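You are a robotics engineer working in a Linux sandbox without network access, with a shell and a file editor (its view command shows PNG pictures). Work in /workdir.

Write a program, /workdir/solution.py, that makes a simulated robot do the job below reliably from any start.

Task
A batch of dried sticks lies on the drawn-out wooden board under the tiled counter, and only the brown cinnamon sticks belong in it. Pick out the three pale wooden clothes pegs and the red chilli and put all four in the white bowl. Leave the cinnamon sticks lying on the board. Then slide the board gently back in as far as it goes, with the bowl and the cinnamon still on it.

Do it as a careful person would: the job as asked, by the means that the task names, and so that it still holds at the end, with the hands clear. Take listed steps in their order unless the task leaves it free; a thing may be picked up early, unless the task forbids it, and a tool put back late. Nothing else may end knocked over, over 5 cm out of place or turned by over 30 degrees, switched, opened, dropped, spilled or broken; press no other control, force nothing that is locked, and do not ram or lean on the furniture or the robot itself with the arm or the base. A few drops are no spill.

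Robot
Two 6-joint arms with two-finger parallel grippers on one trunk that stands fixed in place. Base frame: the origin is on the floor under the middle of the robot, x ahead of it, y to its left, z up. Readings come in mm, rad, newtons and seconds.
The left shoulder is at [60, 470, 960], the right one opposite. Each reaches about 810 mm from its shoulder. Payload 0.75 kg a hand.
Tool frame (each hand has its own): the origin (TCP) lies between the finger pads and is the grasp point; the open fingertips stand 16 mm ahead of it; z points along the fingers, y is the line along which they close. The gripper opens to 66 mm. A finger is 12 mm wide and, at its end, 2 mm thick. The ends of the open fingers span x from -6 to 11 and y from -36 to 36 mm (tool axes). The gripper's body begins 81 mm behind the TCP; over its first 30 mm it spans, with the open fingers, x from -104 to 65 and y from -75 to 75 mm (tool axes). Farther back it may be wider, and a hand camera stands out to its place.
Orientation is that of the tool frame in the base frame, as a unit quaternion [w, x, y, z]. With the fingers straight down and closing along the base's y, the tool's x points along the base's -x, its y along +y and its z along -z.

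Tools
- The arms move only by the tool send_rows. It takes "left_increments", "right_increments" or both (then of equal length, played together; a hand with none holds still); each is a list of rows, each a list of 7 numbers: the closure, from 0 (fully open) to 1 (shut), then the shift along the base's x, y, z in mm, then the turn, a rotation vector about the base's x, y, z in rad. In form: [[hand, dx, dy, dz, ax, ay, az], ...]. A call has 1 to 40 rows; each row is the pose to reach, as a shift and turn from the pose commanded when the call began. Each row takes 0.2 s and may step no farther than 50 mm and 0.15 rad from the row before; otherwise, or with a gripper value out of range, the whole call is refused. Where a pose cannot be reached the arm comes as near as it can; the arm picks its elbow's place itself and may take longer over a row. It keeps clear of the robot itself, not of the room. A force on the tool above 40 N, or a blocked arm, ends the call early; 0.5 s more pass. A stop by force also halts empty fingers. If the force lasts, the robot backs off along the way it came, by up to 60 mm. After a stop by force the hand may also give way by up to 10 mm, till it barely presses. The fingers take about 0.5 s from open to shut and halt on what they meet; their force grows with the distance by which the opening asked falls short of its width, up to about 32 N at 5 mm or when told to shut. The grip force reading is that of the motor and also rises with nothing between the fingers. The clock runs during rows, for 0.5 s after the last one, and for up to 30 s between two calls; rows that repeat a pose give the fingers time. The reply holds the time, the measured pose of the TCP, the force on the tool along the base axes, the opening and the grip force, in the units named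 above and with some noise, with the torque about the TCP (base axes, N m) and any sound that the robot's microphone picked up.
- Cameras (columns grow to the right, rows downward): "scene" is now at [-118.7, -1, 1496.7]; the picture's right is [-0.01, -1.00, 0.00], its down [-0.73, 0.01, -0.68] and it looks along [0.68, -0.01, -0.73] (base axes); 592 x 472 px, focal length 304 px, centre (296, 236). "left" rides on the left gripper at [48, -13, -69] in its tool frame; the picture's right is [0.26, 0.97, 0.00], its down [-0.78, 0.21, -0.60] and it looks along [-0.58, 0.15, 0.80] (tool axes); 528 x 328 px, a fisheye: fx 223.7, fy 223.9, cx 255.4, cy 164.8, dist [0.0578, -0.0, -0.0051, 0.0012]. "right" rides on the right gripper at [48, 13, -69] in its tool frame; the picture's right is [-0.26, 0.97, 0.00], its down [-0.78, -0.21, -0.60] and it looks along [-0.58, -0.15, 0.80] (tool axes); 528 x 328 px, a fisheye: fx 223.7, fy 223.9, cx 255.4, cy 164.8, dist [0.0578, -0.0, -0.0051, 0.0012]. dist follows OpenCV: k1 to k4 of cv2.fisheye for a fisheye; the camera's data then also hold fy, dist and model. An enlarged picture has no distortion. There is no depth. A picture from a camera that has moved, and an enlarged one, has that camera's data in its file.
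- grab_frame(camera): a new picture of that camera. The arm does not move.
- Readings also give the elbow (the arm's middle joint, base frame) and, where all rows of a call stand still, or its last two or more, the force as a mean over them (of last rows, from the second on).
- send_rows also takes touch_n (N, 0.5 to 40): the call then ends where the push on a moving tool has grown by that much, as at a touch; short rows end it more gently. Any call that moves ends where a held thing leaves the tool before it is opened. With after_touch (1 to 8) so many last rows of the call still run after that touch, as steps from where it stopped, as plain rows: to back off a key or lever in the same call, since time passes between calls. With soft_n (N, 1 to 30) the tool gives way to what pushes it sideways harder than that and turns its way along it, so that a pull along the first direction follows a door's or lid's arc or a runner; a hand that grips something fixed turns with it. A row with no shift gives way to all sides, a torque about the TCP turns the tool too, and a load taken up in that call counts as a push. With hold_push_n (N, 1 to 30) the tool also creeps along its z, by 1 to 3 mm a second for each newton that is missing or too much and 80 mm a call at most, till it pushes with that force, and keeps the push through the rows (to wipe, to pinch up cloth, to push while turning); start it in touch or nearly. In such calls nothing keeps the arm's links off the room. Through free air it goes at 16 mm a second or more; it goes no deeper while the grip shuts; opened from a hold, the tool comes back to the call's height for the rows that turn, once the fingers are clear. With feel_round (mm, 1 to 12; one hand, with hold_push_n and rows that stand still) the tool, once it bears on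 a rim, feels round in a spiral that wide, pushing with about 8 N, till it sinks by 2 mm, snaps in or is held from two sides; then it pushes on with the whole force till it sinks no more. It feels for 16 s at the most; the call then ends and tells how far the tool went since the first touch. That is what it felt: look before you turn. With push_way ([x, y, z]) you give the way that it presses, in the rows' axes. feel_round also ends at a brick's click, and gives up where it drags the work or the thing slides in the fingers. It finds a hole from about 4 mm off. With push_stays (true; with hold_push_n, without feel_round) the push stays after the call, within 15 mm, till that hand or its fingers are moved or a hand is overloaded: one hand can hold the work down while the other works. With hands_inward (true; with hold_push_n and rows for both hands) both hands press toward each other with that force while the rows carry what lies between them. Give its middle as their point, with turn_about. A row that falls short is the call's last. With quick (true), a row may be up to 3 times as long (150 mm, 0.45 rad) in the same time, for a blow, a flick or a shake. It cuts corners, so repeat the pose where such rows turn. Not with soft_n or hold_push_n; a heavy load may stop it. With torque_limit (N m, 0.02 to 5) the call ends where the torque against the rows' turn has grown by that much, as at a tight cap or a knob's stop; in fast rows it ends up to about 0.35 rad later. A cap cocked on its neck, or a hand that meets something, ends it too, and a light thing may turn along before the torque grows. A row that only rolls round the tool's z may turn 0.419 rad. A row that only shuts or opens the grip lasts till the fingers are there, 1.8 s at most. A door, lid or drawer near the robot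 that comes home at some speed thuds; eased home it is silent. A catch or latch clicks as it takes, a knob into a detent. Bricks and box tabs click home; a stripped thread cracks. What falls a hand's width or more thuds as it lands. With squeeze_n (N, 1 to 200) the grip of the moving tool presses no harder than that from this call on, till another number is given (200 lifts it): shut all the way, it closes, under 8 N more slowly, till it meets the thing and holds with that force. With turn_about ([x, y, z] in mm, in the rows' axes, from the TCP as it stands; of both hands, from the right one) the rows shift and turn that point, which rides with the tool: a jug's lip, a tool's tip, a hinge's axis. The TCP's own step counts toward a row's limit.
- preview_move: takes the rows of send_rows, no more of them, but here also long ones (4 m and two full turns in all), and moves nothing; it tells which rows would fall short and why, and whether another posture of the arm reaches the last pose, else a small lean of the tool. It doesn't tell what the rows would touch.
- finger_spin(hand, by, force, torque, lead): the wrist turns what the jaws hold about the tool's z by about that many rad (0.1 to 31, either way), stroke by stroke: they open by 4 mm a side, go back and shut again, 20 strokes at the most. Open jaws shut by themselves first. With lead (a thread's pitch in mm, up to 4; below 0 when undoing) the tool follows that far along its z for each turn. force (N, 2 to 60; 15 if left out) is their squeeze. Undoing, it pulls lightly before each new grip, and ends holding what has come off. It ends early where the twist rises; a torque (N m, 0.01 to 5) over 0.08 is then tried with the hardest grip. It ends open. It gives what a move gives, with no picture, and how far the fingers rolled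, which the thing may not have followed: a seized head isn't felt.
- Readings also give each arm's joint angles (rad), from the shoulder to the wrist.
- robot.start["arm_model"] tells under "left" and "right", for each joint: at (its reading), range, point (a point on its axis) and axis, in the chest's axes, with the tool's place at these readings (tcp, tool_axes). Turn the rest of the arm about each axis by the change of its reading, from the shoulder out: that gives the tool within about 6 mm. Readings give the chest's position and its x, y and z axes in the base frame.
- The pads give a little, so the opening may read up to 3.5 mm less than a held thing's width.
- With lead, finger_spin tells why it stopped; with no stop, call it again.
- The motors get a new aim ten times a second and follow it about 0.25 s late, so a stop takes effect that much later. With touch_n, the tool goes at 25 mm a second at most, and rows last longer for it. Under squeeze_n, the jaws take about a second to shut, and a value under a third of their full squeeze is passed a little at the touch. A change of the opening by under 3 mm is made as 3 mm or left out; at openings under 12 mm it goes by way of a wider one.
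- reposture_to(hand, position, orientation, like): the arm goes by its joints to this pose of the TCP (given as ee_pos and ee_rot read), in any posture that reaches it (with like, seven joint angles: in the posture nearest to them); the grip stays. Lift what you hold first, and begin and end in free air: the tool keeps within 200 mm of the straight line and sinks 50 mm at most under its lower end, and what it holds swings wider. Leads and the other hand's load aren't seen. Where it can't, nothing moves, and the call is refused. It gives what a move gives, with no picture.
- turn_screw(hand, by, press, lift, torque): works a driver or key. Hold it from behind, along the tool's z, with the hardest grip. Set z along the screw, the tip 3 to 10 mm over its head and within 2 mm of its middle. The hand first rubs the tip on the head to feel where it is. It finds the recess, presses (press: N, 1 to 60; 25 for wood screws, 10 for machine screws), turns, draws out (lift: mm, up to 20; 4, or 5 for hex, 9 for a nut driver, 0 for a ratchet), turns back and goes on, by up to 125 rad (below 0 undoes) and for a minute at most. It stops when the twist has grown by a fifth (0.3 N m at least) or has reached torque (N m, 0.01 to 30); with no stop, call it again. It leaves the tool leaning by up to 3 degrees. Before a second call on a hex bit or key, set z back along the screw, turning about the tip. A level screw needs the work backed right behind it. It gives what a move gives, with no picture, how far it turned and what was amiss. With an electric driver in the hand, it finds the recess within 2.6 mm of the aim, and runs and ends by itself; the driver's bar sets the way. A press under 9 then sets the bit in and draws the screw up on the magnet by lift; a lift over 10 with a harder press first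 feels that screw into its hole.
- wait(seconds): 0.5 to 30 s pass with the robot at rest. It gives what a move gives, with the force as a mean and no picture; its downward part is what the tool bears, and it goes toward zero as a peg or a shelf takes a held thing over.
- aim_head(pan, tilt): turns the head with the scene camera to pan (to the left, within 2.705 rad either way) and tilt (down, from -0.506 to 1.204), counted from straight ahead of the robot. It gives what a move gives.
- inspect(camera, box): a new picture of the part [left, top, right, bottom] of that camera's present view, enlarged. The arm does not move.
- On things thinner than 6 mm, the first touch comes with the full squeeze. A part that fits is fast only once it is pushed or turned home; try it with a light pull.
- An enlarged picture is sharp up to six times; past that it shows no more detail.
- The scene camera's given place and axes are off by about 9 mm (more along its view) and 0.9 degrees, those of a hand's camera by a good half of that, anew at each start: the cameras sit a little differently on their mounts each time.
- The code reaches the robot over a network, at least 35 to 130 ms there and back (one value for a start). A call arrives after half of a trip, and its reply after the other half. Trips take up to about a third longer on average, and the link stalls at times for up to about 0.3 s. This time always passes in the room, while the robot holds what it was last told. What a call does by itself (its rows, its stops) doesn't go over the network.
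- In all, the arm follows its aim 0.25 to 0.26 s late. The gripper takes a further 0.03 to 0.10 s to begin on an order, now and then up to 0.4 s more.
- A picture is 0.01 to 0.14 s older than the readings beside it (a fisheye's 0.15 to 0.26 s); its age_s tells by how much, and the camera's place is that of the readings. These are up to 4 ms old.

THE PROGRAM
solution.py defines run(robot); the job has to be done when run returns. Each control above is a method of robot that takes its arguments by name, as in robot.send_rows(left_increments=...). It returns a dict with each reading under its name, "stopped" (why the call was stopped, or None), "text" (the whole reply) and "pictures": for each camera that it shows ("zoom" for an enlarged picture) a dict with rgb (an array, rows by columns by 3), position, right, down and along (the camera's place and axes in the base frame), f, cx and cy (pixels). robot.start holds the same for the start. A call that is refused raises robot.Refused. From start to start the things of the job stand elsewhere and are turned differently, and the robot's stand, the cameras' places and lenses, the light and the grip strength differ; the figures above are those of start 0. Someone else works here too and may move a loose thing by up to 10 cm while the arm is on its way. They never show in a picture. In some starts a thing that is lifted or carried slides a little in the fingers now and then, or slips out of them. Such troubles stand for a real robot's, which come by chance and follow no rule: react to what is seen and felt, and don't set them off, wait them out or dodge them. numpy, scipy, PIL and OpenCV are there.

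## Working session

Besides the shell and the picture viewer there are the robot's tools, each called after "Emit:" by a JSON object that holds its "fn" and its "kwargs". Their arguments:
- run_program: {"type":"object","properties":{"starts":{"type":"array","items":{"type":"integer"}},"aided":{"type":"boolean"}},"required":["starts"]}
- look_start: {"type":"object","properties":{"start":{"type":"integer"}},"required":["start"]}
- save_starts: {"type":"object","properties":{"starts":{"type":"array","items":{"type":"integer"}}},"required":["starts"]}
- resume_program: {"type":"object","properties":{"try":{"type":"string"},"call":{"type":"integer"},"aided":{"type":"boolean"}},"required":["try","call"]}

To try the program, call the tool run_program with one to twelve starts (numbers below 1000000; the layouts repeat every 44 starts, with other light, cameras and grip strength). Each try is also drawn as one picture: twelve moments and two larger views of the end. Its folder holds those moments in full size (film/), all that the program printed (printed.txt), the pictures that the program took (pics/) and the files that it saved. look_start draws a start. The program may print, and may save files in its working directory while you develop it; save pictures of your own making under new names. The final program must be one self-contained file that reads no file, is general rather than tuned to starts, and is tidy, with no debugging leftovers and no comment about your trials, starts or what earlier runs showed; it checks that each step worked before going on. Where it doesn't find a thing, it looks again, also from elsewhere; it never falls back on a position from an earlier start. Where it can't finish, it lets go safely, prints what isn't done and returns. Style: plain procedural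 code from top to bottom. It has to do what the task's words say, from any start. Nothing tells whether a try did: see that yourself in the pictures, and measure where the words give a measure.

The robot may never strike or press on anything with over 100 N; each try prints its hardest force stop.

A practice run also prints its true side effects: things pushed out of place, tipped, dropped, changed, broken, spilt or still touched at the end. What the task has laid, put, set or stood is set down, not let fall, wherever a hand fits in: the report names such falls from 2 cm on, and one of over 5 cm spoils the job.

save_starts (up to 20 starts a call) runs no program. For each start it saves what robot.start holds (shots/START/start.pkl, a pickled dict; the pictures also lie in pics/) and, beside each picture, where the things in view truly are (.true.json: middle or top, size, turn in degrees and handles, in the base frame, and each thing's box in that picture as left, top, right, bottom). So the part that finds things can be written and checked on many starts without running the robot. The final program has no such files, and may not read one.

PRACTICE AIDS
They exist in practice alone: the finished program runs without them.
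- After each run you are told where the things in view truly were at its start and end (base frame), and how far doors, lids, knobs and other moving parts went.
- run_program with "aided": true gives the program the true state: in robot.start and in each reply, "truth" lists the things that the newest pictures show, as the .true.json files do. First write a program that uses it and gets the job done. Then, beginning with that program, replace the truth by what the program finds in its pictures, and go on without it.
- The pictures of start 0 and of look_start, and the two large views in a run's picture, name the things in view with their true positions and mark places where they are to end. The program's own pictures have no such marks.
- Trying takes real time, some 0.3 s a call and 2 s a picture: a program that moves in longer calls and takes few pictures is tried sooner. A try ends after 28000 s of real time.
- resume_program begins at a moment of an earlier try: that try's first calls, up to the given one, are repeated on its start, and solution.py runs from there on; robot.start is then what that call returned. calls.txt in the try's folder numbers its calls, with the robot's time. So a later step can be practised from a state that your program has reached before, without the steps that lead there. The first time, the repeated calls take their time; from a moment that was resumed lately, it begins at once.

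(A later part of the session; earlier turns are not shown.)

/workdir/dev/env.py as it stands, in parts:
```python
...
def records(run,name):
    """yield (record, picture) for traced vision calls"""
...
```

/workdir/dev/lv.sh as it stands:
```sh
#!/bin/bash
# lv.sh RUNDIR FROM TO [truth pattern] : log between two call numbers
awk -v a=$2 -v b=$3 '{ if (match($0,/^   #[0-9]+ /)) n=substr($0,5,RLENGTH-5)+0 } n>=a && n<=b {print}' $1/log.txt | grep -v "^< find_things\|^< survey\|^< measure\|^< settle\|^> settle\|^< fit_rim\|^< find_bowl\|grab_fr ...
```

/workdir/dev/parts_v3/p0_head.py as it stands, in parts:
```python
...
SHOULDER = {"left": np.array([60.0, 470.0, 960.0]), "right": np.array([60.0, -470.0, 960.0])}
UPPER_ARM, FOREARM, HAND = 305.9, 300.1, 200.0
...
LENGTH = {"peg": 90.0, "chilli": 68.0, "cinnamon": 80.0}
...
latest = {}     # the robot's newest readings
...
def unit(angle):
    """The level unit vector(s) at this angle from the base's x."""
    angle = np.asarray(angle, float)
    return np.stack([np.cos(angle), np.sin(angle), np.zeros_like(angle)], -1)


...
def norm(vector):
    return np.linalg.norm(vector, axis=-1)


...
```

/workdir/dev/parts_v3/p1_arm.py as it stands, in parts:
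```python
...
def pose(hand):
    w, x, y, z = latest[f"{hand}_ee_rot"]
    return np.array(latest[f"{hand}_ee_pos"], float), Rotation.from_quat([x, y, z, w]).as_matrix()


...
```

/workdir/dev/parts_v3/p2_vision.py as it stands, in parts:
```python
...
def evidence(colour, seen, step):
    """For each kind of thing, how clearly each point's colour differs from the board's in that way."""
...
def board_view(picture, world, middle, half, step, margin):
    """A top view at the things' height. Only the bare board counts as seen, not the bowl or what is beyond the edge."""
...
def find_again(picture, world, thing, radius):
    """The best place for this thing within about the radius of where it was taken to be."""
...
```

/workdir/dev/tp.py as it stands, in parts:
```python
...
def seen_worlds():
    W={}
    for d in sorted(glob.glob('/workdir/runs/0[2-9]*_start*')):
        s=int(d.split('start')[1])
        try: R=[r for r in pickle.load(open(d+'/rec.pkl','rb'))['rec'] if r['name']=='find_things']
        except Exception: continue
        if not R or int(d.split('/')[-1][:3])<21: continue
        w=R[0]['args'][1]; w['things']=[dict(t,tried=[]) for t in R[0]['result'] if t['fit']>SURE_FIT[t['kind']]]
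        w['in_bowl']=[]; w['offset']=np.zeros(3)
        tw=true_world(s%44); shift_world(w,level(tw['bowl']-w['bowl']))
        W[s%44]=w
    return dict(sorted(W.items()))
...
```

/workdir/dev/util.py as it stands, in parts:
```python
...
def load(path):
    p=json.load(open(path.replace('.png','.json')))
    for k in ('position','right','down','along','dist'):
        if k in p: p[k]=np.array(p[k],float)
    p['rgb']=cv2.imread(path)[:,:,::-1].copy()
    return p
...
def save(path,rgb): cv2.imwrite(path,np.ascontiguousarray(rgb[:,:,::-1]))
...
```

```bash
cd /workdir; grep "^< find_things\|^< plan_draw" runs/023_start62/log.txt | cut -c1-600; for s in 111 76; do dev/lv.sh runs/023_start$s 6 17 | grep -v "^ #.* [lr] n"; done;  dev/lv.sh runs/023_start111 70 76 | grep -v "^ #.* [lr] n";  dev/lv.sh runs/023_start47 70 82 | grep -v "^ #.* [lr] n"
```

```text
< find_things [{kind=peg at=[391.   51.9 806. ] yaw=0.21 fit=0.79}, {kind=peg at=[472.4 129.8 806. ] yaw=-0.53 fit=0.69}, {kind=peg at=[ 528.1 -105.3  806. ] yaw=-1.19 fit=0.62}, {kind=peg at=[595.1 -47.1 806. ] yaw=-0.41 fit=0.39}, {kind=chilli at=[495.9 167.3 806. ] yaw=-0.93 fit=0.76}, {kind=cinnamon at=[695.3 -74.2 806. ] yaw=-0.78 fit=0.71}, {kind=cinnamon at=[728.4 -36.5 806. ] yaw=-0.81 fit=0.53}]
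< find_things [{kind=peg at=[391.   51.9 806. ] yaw=0.20 fit=0.78}, {kind=peg at=[473.4 129.3 806. ] yaw=-0.53 fit=0.70}, {kind=peg at=[ 528.1 -105.3  806. ] yaw=-1.19 fit=0.63}, {kind=peg at=[590.4 -43.7 806. ] yaw=-0.39 fit=0.32}, {kind=cinnamon at=[695.3 -74.2 806. ] yaw=-0.78 fit=0.72}, {kind=cinnamon at=[728.5 -36.5 806. ] yaw=-0.81 fit=0.56}]
< find_things [{kind=peg at=[473.4 129.  806. ] yaw=-0.54 fit=0.69}, {kind=peg at=[ 528.3 -105.3  806. ] yaw=-1.19 fit=0.62}, {kind=peg at=[585.9 -42.6 806. ] yaw=-0.39 fit=0.32}, {kind=cinnamon at=[692.4 -71.2 806. ] yaw=-0.79 fit=0.72}, {kind=cinnamon at=[727.  -35.2 806. ] yaw=-0.81 fit=0.55}]
< find_things [{kind=peg at=[ 528.2 -105.4  806. ] yaw=-1.19 fit=0.62}, {kind=peg at=[596.6 -46.7 806. ] yaw=-0.37 fit=0.30}, {kind=cinnamon at=[695.2 -74.2 806. ] yaw=-0.78 fit=0.73}, {kind=cinnamon at=[727.  -35.2 806. ] yaw=-0.81 fit=0.56}]
< find_things [{kind=peg at=[ 528.  -105.4  806. ] yaw=-1.19 fit=0.62}, {kind=peg at=[578.6 -39.9 806. ] yaw=-0.40 fit=0.28}, {kind=cinnamon at=[691.4 -70.8 806. ] yaw=-0.78 fit=0.74}, {kind=cinnamon at=[726.9 -35.2 806. ] yaw=-0.80 fit=0.56}]
< find_things [{kind=peg at=[ 528.1 -105.4  806. ] yaw=-1.19 fit=0.62}, {kind=peg at=[574.  -38.4 806. ] yaw=-0.40 fit=0.26}, {kind=cinnamon at=[695.2 -74.2 806. ] yaw=-0.78 fit=0.73}, {kind=cinnamon at=[728.4 -36.6 806. ] yaw=-0.81 fit=0.55}]
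< plan_draw None
< find_things [{kind=peg at=[450.4 -53.4 806. ] yaw=-0.42 fit=0.73}, {kind=peg at=[585.2 -41.3 806. ] yaw=-0.34 fit=0.30}, {kind=cinnamon at=[694.8 -71.8 806. ] yaw=-0.78 fit=0.72}, {kind=cinnamon at=[729.1 -35.8 806. ] yaw=-0.79 fit=0.57}]
< find_things [{kind=peg at=[597.4 -46.  806. ] yaw=-0.35 fit=0.29}, {kind=cinnamon at=[694.6 -72.  806. ] yaw=-0.78 fit=0.72}, {kind=cinnamon at=[729.2 -35.8 806. ] yaw=-0.80 fit=0.57}]
< find_things [{kind=peg at=[597.4 -46.4 806. ] yaw=-0.36 fit=0.30}, {kind=cinnamon at=[696.  -73.4 806. ] yaw=-0.78 fit=0.70}, {kind=cinnamon at=[729.1 -35.9 806. ] yaw=-0.81 fit=0.57}]
< plan_draw None
< find_things [{kind=peg at=[600.4 -46.8 806. ] yaw=-0.36 fit=0.30}, {kind=cinnamon at=[696.  -73.4 806. ] yaw=-0.78 fit=0.73}, {kind=cinnamon at=[729.1 -35.9 806. ] yaw=-0.81 fit=0.58}]
< find_things [{kind=peg at=[576.1 -37.6 806. ] yaw=-0.39 fit=0.27}, {kind=cinnamon at=[693.1 -70.6 806. ] yaw=-0.79 fit=0.72}, {kind=cinnamon at=[727.7 -34.5 806. ] yaw=-0.80 fit=0.58}]
< find_things [{kind=cinnamon at=[814.9  49.8 806. ] yaw=-0.79 fit=0.79}, {kind=cinnamon at=[853.9  81.1 806. ] yaw=-0.77 fit=0.48}]
< choose [6.11, {kind=chilli at=[462.7 49.1 806. ] yaw=-0.73 fit=0.77 tried=[]}, {hand=right position=[453.6 48.3 819.1] rotation=(-7, 34, 8) opening=46.00 offset=0.00 cost=4.15}, True]
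> close_in [{kind=chilli at=[462.7 49.1 806. ] yaw=-0.73 fit=0.77 tried=[]}, {hand=right position=[453.6 48.3 819.1] rotation=(-7, 34, 8) opening=46.00 offset=0.00 cost=4.15}]
 TRUTH chilli[437, 40, 806]-45.0 bowl[560, -20, 830]-45.0 peg[461, 93, 805]-45.0 peg[625, 93, 805]145.0 peg[654, -138, 805]-50.0 board[763, 179, 786]200.0 stick[673, -119, 804]-45.0 stick[709, -83, 804]-45.0
< find_again {kind=chilli at=[432.8 40.1 806. ] yaw=-0.80 fit=0.18}
< close_in None
 TRUTH chilli[437, 40, 806]-45.0 bowl[560, -20, 830]-45.0 peg[461, 93, 805]-45.0 peg[625, 93, 805]145.0 peg[654, -138, 805]-50.0 board[763, 179, 786]200.0
< choose [8.11, {kind=chilli at=[462.7 49.1 806. ] yaw=-0.72 fit=0.77 tried=[right]}, {hand=right position=[453.6 48.3 819.1] rotation=(-6, 34, 8) opening=46.00 offset=0.00 cost=4.15}, True]
> close_in [{kind=chilli at=[462.7 49.1 806. ] yaw=-0.72 fit=0.77 tried=[right]}, {hand=right position=[453.6 48.3 819.1] rotation=(-6, 34, 8) opening=46.00 offset=0.00 cost=4.15}]
 TRUTH chilli[437, 40, 806]-45.0 bowl[560, -20, 830]-45.0 peg[461, 93, 805]-45.0 peg[625, 93, 805]145.0 peg[654, -138, 805]-50.0 board[763, 179, 786]200.0 stick[673, -119, 804]-45.0 stick[709, -83, 804]-45.0
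< find_again {kind=chilli at=[435.8 41.2 806. ] yaw=-0.73 fit=0.31}
< find_again {kind=chilli at=[433. 38.5 806. ] yaw=-0.78 fit=0.71}
< find_again {kind=chilli at=[436. 36.4 806. ] yaw=-0.78 fit=0.71}
< close_in {hand=right position=[425.8 38.1 815.5] rotation=(-10, 40, 0) opening=46.00 offset=0.00 cost=2.52}
> pick [{kind=chilli at=[436. 36.4 806. ] yaw=-0.78 fit=0.77 tried=[right]}, {hand=right position=[425.8 38.1 815.5] rotation=(-10, 40, 0) opening=46.00 offset=0.00 cost=2.52}]
> lower [right, [425.8 38.1 801.5], (-10, 40, 0)]
< choose [1.83, {kind=chilli at=[419.8 -26.3 806. ] yaw=0.13 fit=0.69 tried=[]}, {hand=left position=[412.3 -27.2 816.5] rotation=(7, 28, 0) opening=46.00 offset=0.00 cost=0.03}, True]
> close_in [{kind=chilli at=[419.8 -26.3 806. ] yaw=0.13 fit=0.69 tried=[]}, {hand=left position=[412.3 -27.2 816.5] rotation=(7, 28, 0) opening=46.00 offset=0.00 cost=0.03}]
 TRUTH chilli[449, -23, 806]9.0 bowl[612, 24, 830]123.0 peg[442, 81, 805]123.0 peg[535, 167, 805]-45.0 peg[615, -164, 805]-125.0 board[728, 144, 786]200.0 stick[711, -81, 804]-45.0 stick[747, -45, 804]-45.0
< find_again {kind=chilli at=[454.7 -28.1 806. ] yaw=0.19 fit=0.78}
< close_in None
 TRUTH chilli[449, -23, 806]9.0 bowl[612, 24, 830]123.0 peg[442, 81, 805]123.0 peg[535, 167, 805]-45.0 peg[615, -164, 805]-125.0 board[728, 144, 786]200.0
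< choose [3.82, {kind=chilli at=[419.7 -26.3 806. ] yaw=0.13 fit=0.70 tried=[left]}, {hand=left position=[412.3 -27.2 816.5] rotation=(7, 28, 0) opening=46.00 offset=0.00 cost=0.03}, True]
> close_in [{kind=chilli at=[419.7 -26.3 806. ] yaw=0.13 fit=0.70 tried=[left]}, {hand=left position=[412.3 -27.2 816.5] rotation=(7, 28, 0) opening=46.00 offset=0.00 cost=0.03}]
 TRUTH chilli[449, -23, 806]9.0 bowl[612, 24, 830]123.0 peg[442, 81, 805]123.0 peg[535, 167, 805]-45.0 peg[615, -164, 805]-125.0 board[728, 144, 786]200.0 stick[711, -81, 804]-45.0 stick[747, -45, 804]-45.0
< find_again {kind=chilli at=[452.7 -27.1 806. ] yaw=0.18 fit=0.77}
< find_again {kind=chilli at=[446.7 -26.8 806. ] yaw=0.18 fit=0.78}
 TRUTH chilli[525, -21, 806]9.0 bowl[612, 24, 830]123.0 peg[442, 81, 805]123.0 peg[535, 167, 805]-45.0 peg[615, -164, 805]-125.0 board[728, 144, 786]200.0 stick[711, -81, 804]-45.0 stick[747, -45, 804]-45.0
< find_again {kind=chilli at=[457.8 -45.9 806. ] yaw=-0.89 fit=0.00}
< close_in None
< choose [11.61, {kind=peg at=[624.7 98.7 806. ] yaw=-0.59 fit=0.69 tried=[]}, {hand=left position=[618.4 102.9 816.5] rotation=(-34, 28, 0) opening=34.00 offset=0.00 cost=1.25}, True]
> close_in [{kind=peg at=[624.7 98.7 806. ] yaw=-0.59 fit=0.69 tried=[]}, {hand=left position=[618.4 102.9 816.5] rotation=(-34, 28, 0) opening=34.00 offset=0.00 cost=1.25}]
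 TRUTH chilli[553, -11, 810]47.0 bowl[554, -14, 830]-43.0 peg[549, -14, 823]-35.0T4 peg[625, 94, 805]145.0 peg[654, -138, 805]-50.0 board[764, 180, 786]199.7 stick[709, -83, 804]-45.0 stick[673, -119, 804]-45.0
< find_again {kind=peg at=[612.8 98.9 806. ] yaw=-0.64 fit=0.83}
 TRUTH chilli[553, -11, 810]47.0 bowl[554, -14, 830]-43.0 peg[549, -14, 823]-35.0T4 peg[674, 171, 805]148.0 peg[654, -138, 805]-50.0 board[764, 180, 786]199.7 stick[709, -83, 804]-45.0 stick[673, -119, 804]-45.0
< find_again {kind=peg at=[619.8 78.1 806. ] yaw=-1.05 fit=0.01}
< close_in None
 TRUTH chilli[553, -11, 810]47.0 bowl[554, -14, 830]-43.0 peg[549, -14, 823]-35.0T4 peg[674, 171, 805]148.0 peg[654, -138, 805]-50.0 board[764, 180, 786]199.7
< put_in_bowl True
 TRUTH chilli[560, -29, 810]-141.0 bowl[558, -30, 830]144.0 peg[558, -29, 822]38.0 peg[554, 187, 805]-45.0 peg[695, -170, 805]140.0 board[728, 144, 786]200.0
< choose [10.97, {kind=peg at=[563.3 185.8 806. ] yaw=-0.79 fit=0.74 tried=[]}, {hand=left position=[559.5 189.7 816.7] rotation=(-45, 20, 0) opening=46.00 offset=0.00 cost=0.00}, True]
> close_in [{kind=peg at=[563.3 185.8 806. ] yaw=-0.79 fit=0.74 tried=[]}, {hand=left position=[559.5 189.7 816.7] rotation=(-45, 20, 0) opening=46.00 offset=0.00 cost=0.00}]
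 TRUTH chilli[560, -29, 810]-141.0 bowl[558, -30, 830]144.0 peg[558, -29, 822]38.0 peg[554, 187, 805]-45.0 peg[695, -170, 805]140.0 board[728, 144, 786]200.0 stick[767, -25, 804]-45.0 stick[731, -61, 804]-45.0
< find_again {kind=peg at=[550.1 194.8 806. ] yaw=-0.77 fit=0.77}
< find_again {kind=peg at=[551. 193.8 806. ] yaw=-0.77 fit=0.71}
 TRUTH chilli[560, -29, 810]-141.0 bowl[558, -30, 830]144.0 peg[558, -29, 822]38.0 peg[492, 169, 805]-50.0 peg[695, -170, 805]140.0 board[728, 144, 786]200.0 stick[767, -25, 804]-45.0 stick[731, -61, 804]-45.0
< find_again {kind=peg at=[570.7 184.9 806. ] yaw=0.81 fit=0.01}
< close_in None
```

```bash
cd /workdir; cat dev/tv6.py; ls runs/023_start47/pics | grep png | tr '\n' ' '
```

```text
exec(open('/workdir/dev/env.py').read())
ims=[]
for r,p in records(sys.argv[1],'find_again'):
    _,w,t,rad=r['args']; pts,col,seen=board_view(p,w,t['at'],100,1.0,2.0); pr=evidence(col,seen,1.0)[t['kind']]
    a=np.clip(np.exp(col)*(.5+.5*seen[...,None]),0,255).astype(np.uint8).copy(); b=np.dstack([pr*255]*3).astype(np.uint8)
    s=find_again(p,w,t,rad); tr=true_near(r,t['kind'],s['at'])
    for th,c in((s,(0,255,0)),)+(((dict(at=np.array(tr['centre']),yaw=np.radians(tr['yaw'])),(0,0,255)),) if tr else ()):
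        for k in(-1,1): cv2.circle(a,tuple((th['at']+k*unit(th['yaw'])*LENGTH[t['kind']]/2-pts[0,0])[:2].round().astype(int).tolist()),2,c,-1)
    cv2.putText(a,f"{r['call']} {s['fit']:.2f}",(3,14),0,.5,(255,255,255),1)
    ims.append(np.vstack([a,b]))
ims=ims[:24]; ims+=[ims[0]*0]*(-len(ims)%8)
util.save('/workdir/dev/m0.png',np.vstack([np.hstack(ims[i:i+8]) for i in range(0,len(ims),8)]))
000_left.png 000_right.png 000_scene.png 005_scene.png 006_zoom.png 007_zoom.png 010_right.png 012_right.png 014_right.png 028_right.png 032_right.png 049_zoom.png 053_right.png 055_right.png 057_right.png 073_right.png 076_right.png 091_zoom.png 094_left.png 096_left.png 099_left.png 103_zoom.png 106_left.png 108_left.png 110_left.png 123_left.png 125_left.png 137_zoom.png 140_right.png 142_right.png 144_right.png 146_right.png 148_right.png 152_right.png 156_zoom.png 159_right.png 161_right.png 163_right.png 165_right.png 167_right.png 170_right.png 175_zoom.png 178_right.png 180_right.png 182_right.png 185_right.png 187_right.png 190_right.png 196_zoom.png 199_right.png 201_right.png 203_right.png 205_right.png 210_right.png 214_right.png 218_zoom.png 220_right.png 223_right.png 239_zoom.png 240_zoom.png 
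```

```bash
cd /workdir; cat > dev/tv7.py <<'EOF'
exec(open('/workdir/dev/env.py').read())
ims=[]
for spec in sys.argv[1:]:
  run,calls=spec.split(':'); calls=list(map(int,calls.split(',')))
  for r,p in records('/workdir/runs/'+run,'find_again'):
    if r['call'] not in calls: continue
    _,w,t,rad=r['args']; pts,col,seen=board_view(p,w,t['at'],80,0.5,2.0); pr=evidence(*board_view(p,w,t['at'],80,1.0,2.0)[1:],1.0)[t['kind']]
    a=np.clip(np.exp(col)*(.5+.5*seen[...,None]),0,255).astype(np.uint8).copy(); b=cv2.resize(np.dstack([pr*255]*3).astype(np.uint8),a.shape[:2])
    s=find_again(p,w,t,rad)
    for k in(-1,1): cv2.circle(a,tuple((2*(s['at']+k*unit(s['yaw'])*LENGTH[t['kind']]/2-pts[0,0]))[:2].round().astype(int).tolist()),3,(0,255,0),-1)
    cv2.putText(a,f"{run[4:]} {r['call']} {s['fit']:.2f}",(3,14),0,.5,(255,255,255),1)
    raw=cv2.resize((p['rgb']*(.6+.4*p['clear'][...,None])).astype(np.uint8),(517,321))
    ims.append(np.hstack([raw,a,b]))
ims+=[ims[0]*0]*(-len(ims)%2)
M=np.vstack([np.hstack(ims[i:i+2]) for i in range(0,len(ims),2)])
util.save('/workdir/dev/m0.png',cv2.resize(M,None,fx=.8,fy=.8,interpolation=cv2.INTER_AREA))
EOF
grep -B1 "^< find_again" runs/023_start47/log.txt | grep grab | tr '\n' ' ' | sed "s/grab_frame {'camera': '[a-z]*'}//g"; echo;  grep -B1 "^< find_again" runs/023_start62/log.txt | grep grab | tr '\n' ' ' | sed "s/grab_frame {'camera': '[a-z]*'}//g"
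```

```text
   #8     #10     #12     #43     #45     #47     #76     #78     #81     #86     #88     #90     #115     #117     #119     #121     #123     #126     #132     #134     #136     #138     #140     #143     #149     #151     #153     #156     #158     #161     #168     #170     #172     #174     #179     #182  
   #8     #10     #12     #33     #35     #38     #65     #67     #69     #96     #98     #100     #106     #108     #110     #116     #118     #120     #143     #145     #147  
```

```bash
cd /workdir; python3 dev/tv7.py 023_start47:134,136,138,140 023_start111:8 023_start62:96,98,100
```

```text
(no output)
```

View /workdir/dev/m0.png

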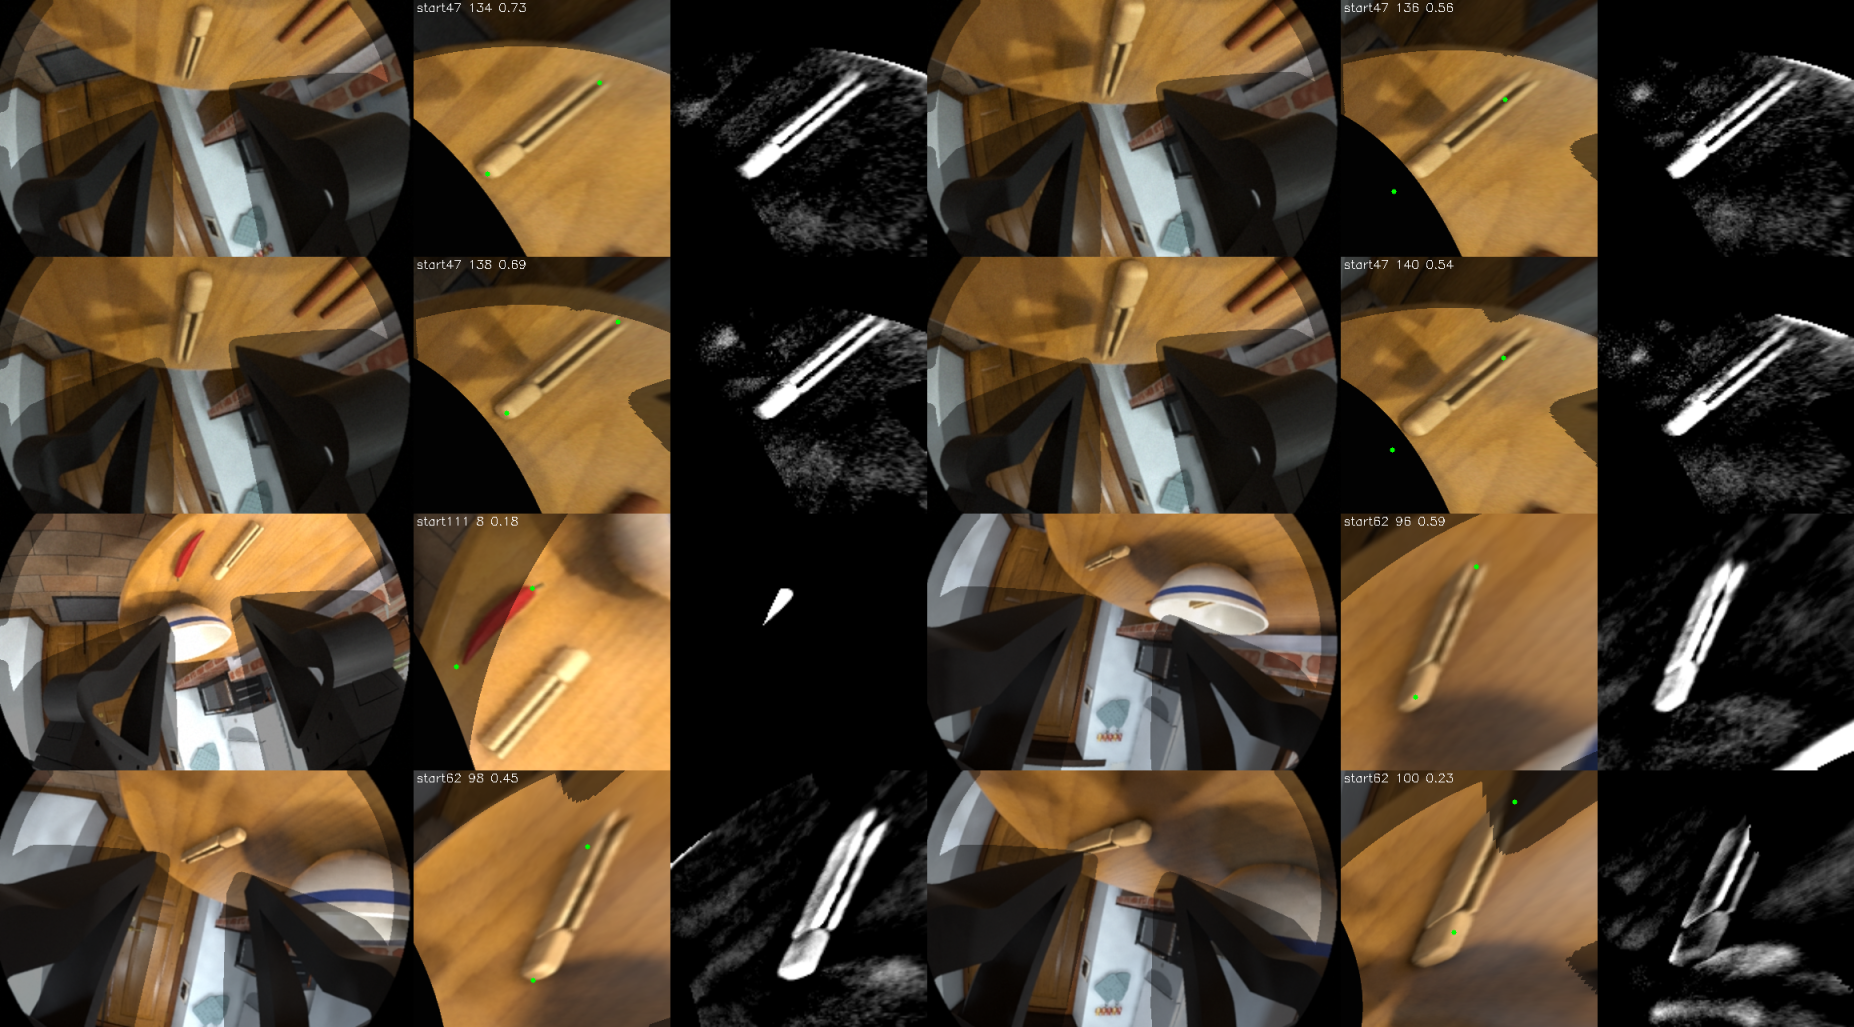

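```bash
cd /workdir; W=200 dev/lv.sh runs/023_start48 27 39; python3 - <<'EOF'
import glob,pickle,numpy as np,collections
KIND={'dolly peg':'peg','dried chilli':'chilli','cinnamon stick':'cinnamon'}
SURE={"peg": 0.45, "chilli": 0.32, "cinnamon": 0.45}
for d in sorted(glob.glob('runs/02[13]_start*')):
    R=[r for r in pickle.load(open(d+'/rec.pkl','rb'))['rec'] if r['name']=='find_things' and r['args'][2]<10]
    out=collections.defaultdict(list)
    for r in R:
        bowl=[t for t in r['truth'] if 'bowl' in t['name']][0]; off=np.array(bowl['centre'])-r['args'][1]['bowl']
        for t in r['result']:
            c=[np.linalg.norm((np.array(x['centre'])-t['at']-off)[:2]) for x in r['truth'] if KIND.get(x['name'])==t['kind']]
            true=bool(c) and min(c)<35
            if t['kind']=='cinnamon':
                if t['fit']<.45: out['ci?'].append((round(t['fit'],2),int(np.linalg.norm((t['at']-r['args'][1]['bowl'])[:2]))))
            elif not true: out[t['kind']+' FALSE'].append(round(t['fit'],2))
            elif t['fit']<SURE[t['kind']]+.05: out[t['kind']+' weak'].append(round(t['fit'],2))
        n=sum(t['kind']=='cinnamon' for t in r['result'])
        if n!=2: out['ncin'].append(n)
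    print(d[5:],dict(out))
EOF
```

```text
 #27 t41 l n4 d[ 16.7 -15.6 -29.4] a[ 0.5 0.5 -0.1] -> [619.6 48.8 865.4] F[-29.1 22.1 -0.9] op11.6 g5.4 
> lower [left, [624.5 42.1 835.2], (-37, 35, 0)]
 #28 t43 l n4 d[ 4.9 -6.7 -12. ] a[ 0.3 0. -0. ] -> [624.6 41.9 852.3] F[-30.3 23.5 0.3] op11.6 g5.4 
 #29 t44 l n3 d[-0.1 0.2 -6.9] a[-0.2 0.1 -0.1] -> [625.5 41.5 850.9] F[ 7.2 -4.4 5.3] op11.6 g4.8 
 #30 t45 l n3 d[-1. 0.6 -6.3] a[0.2 0.4 0. ] -> [624.6 41.3 843.3] F[-11.7 8.2 2.8] op11.6 g4.8 
 #31 t46 l n2 d[-0.1 0.8 -4. ] a[-0. -0.1 0. ] -> [624. 41.6 839.5] F[ 8.5 -6.9 4.5] op11.6 g5.6 
 #32 t47 l n2 d[ 0.5 0.5 -4. ] a[ 0. -0.2 -0.1] -> [624.2 41.5 837. ] F[ 3.6 -2.3 5.1] op11.6 g5.1 
 #33 t48 l n2 d[ 0.3 0.6 -4. ] a[ 0.1 -0. 0. ] -> [623.8 42.4 830.2] F[-6.4 4.3 3.7] op11.6 g5.7 
< lower -4.96
 #34 t50 l n3 d[0. 0. 0.] a[0. 0. 0.] -> [624.3 42.4 830.1] F[10.8 -6.9 -0.3] op24.4 g0.1 
 #35 t51 l n9 d[-17.1 12.9 107. ] a[0. 0. 0.] -> [616.4 49.2 839.9] F[-20.2 15.9 3.3] op24.4 g0.1 stopped in row 5 (left hand): the force on the tool passed its limit at 40 N (the readings are from af
 #36 t52 l n8 d[-15.6 11.8 97.5] a[0. 0. 0.] -> [611. 53.9 848.3] F[-24.5 20. 1.8] op24.4 g0.1 stopped in row 4 (left hand): the force on the tool passed its limit at 40 N (the readings are from after
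 #37 t54 l n8 d[-14.3 10.8 89.4] a[0. 0. 0.] -> [596.8 63.9 905.6] F[-2.9 2. -9.7] op24.4 g0.1 
< put_in_bowl True
 #38 t56 l n4 d[-5.2 3.9 32.4] a[0. 0. 0.] -> [593. 66.9 938.6] F[ -2.1 1.6 -10.7] op24.4 g0.1 
 #39 t60 l n16 d[-343. 373.1 171.4] a[ 9. 28.2 36.5] -> [ 255.2 437. 1149.2] F[11.2 -3.4 8.8] op24.4 g0.2 
 TRUTH chilli[623, 46, 810]139.0 bowl[622, 45, 830]35.0 peg[550, 182, 805]-45.0 peg[585, 218, 805]-45.0 peg[670, -146, 805]-109.0 board[728, 144, 786]200.0
021_start49 {'peg FALSE': [0.27, 0.32, 0.32, 0.31, 0.28, 0.31, 0.31], 'ci?': [(0.37, 163)]}
021_start51 {'peg FALSE': [0.25], 'ncin': [1]}
021_start53 {'peg FALSE': [0.32, 0.26], 'ncin': [0]}
021_start65 {'peg FALSE': [0.3, 0.76, 0.75, 0.65, 0.27, 0.26, 0.26, 0.25, 0.27, 0.34], 'ncin': [0]}
021_start67 {'ci?': [(0.44, 226)], 'ncin': [1]}
021_start73 {'peg FALSE': [0.72]}
021_start75 {}
021_start77 {'peg FALSE': [0.28], 'ncin': [1]}
021_start82 {'peg weak': [0.45, 0.48, 0.47, 0.45, 0.45], 'peg FALSE': [0.28]}
021_start83 {'peg FALSE': [0.27], 'ncin': [0]}
021_start86 {}
021_start88 {'ncin': [0]}
023_start111 {'peg FALSE': [0.69, 0.29], 'ncin': [1]}
023_start45 {'peg weak': [0.48, 0.49], 'peg FALSE': [0.36, 0.35, 0.35, 0.33, 0.26], 'ncin': [1]}
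023_start46 {'peg FALSE': [0.29, 0.31], 'peg weak': [0.29], 'ncin': [0]}
023_start47 {}
023_start48 {'peg FALSE': [0.27, 0.25, 0.4], 'ci?': [(0.41, 169), (0.41, 166), (0.42, 178), (0.42, 176)], 'ncin': [0]}
023_start50 {}
023_start52 {'ncin': [0]}
023_start54 {'peg FALSE': [0.32, 0.33, 0.43, 0.31, 0.29, 0.41, 0.27, 0.44, 0.32, 0.29, 0.43, 0.32, 0.3, 0.29, 0.28, 0.29, 0.27, 0.34, 0.29, 0.44, 0.33, 0.41, 0.33, 0.4, 0.29, 0.37]}
023_start55 {'peg FALSE': [0.25], 'ci?': [(0.41, 169)], 'ncin': [1]}
023_start58 {}
023_start62 {'peg FALSE': [0.39, 0.32, 0.32, 0.3, 0.28, 0.26, 0.3, 0.29, 0.3, 0.3, 0.27]}
023_start76 {}
```

```bash
cd /workdir; python3 - <<'EOF'
exec(open('/workdir/dev/env.py').read())
for d in sorted(glob.glob('runs/02[13]_start*')):
    C=pickle.load(open(d+'/rec.pkl','rb'))['calls']; o=[]
    for hand in SHOULDER:
        rows=[]
        for n,h,_,r in C:
            if h!=hand: continue
            latest.update(r); p,R=pose(h); span=norm(p-HAND*R[:,2]-SHOULDER[h]); rows.append((span,norm(np.array(r[h+'_wrist_force']))))
        rows=np.array(rows)
        o.append(hand[0]+' '+' '.join(f"{rows[m,1].max():3.0f}" if (m:=(rows[:,0]>=a)&(rows[:,0]<b)).any() else '  -' for a,b in ((0,500),(500,540),(540,560),(560,575),(575,585),(585,595),(595,610))))
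    print(d[5:].ljust(13),' | '.join(o))
EOF
```

```text
021_start49   l  19  30  30  32  35  39   - | r  14  21  30  32  35  36   -
021_start51   l  22  25  25  30  33  35   - | r  22  27  29  28   -   -   -
021_start53   l  28  24  27  25  29  31   - | r  17  27  28  37  36  26  38
021_start65   l  29  27  27  31  32  33  33 | r  23  27  26  27  32   -   -
021_start67   l  23  32  27  33  34  35   - | r  11  25  26  23  30  32   -
021_start73   l  14  30  27  27  32  33  34 | r  14   -  27  30  35   -   -
021_start75   l  16  28  27  28  32  33   - | r  15  26  26  33  34   -   -
021_start77   l  29  19  29  29  30   9  36 | r  15  26  27  28  33  29   -
021_start82   l  25  26  27  29  31  32  34 | r  22  26  27  27  28  31   -
021_start83   l  25  33  31  31  36  37   - | r  19  24  27  29  28  30   -
021_start86   l  19  24  28  30  30  34   - | r  13  26  25  30  33   -   -
021_start88   l  26  25  28  27  29  33   - | r  14  27  29  30  32   -   -
023_start111  l  18  31  29  32  31  36   - | r  12  24  25  26  30  32   -
023_start45   l  17  21  34  34  27   -   - | r  19  27  30  32  35  37   -
023_start46   l  25  25  27  31  35  10   - | r  14  26  27   -   -   -   -
023_start47   l  20   8   -  22  29  32   - | r  14  27  29  33  32   -   -
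023_start48   l  21  28  27  31  35  37  38 | r  22  26  28  25  29   -   -
023_start50   l  24  29  30  32  35  38  37 | r  13   -  27  27  31  30   -
023_start52   l  17  30  28  27  31  32  33 | r  14  28  26  31  32   -   -
023_start54   l  22  28  27  34  34  37   - | r  23  26  28  32  30  30   -
023_start55   l  17  31  32  33  34  31   - | r  14  27  30  34  33  11   -
023_start58   l  22  27  23  23  28   -   - | r  13  18  26  29  32   -   -
023_start62   l  18  26  31  29  32  33  35 | r  13   -   -  31  26   -  32
023_start76   l  20  28  29  32  34  36   - | r  22  28  30  31  33  34  36
```

```bash
cd /workdir; cat > dev/tv8.py <<'EOF'
exec(open('/workdir/dev/env.py').read())
ims=[]
for spec in sys.argv[1:]:
  run,thr=spec.split(':'); best=[]
  for r,p in records('/workdir/runs/'+run,'find_things'):
    for t in r['result']:
      if t['kind']=='peg' and float(thr)<t['fit']<.5: best.append((t['fit'],r,p,t))
  seenp=[]
  for fit,r,p,t in sorted(best,key=lambda x:-x[0]):
    if any(norm(t['at']-q)<30 for q in seenp) or len(seenp)>3: continue
    seenp.append(t['at']); _,w,m=r['args']
    pts,col,seen=board_view(p,w,t['at'],110,1.0,m); pr=evidence(col,seen,1.0)['peg']
    a=np.clip(np.exp(col)*(.6+.4*seen[...,None]),0,255).astype(np.uint8).copy(); b=np.dstack([pr*255]*3).astype(np.uint8)
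    for k in(-1,1): cv2.circle(a,tuple(((t['at']+k*unit(t['yaw'])*45-pts[0,0]))[:2].round().astype(int).tolist()),2,(0,255,0),-1)
    cv2.putText(a,f"{run[9:]} {r['hand']} {r['call']} {fit:.2f}",(3,14),0,.5,(255,255,255),1)
    ims.append(np.vstack([a,b]))
ims+=[ims[0]*0]*(-len(ims)%8)
util.save('/workdir/dev/m0.png',np.vstack([np.hstack(ims[i:i+8]) for i in range(0,len(ims),8)]))
EOF
python3 dev/tv8.py 023_start54:.3 023_start62:.3 023_start48:.3 023_start45:.3 021_start49:.3 021_start65:.3 021_start82:.3 023_start46:.28
```

```text
(no output)
```

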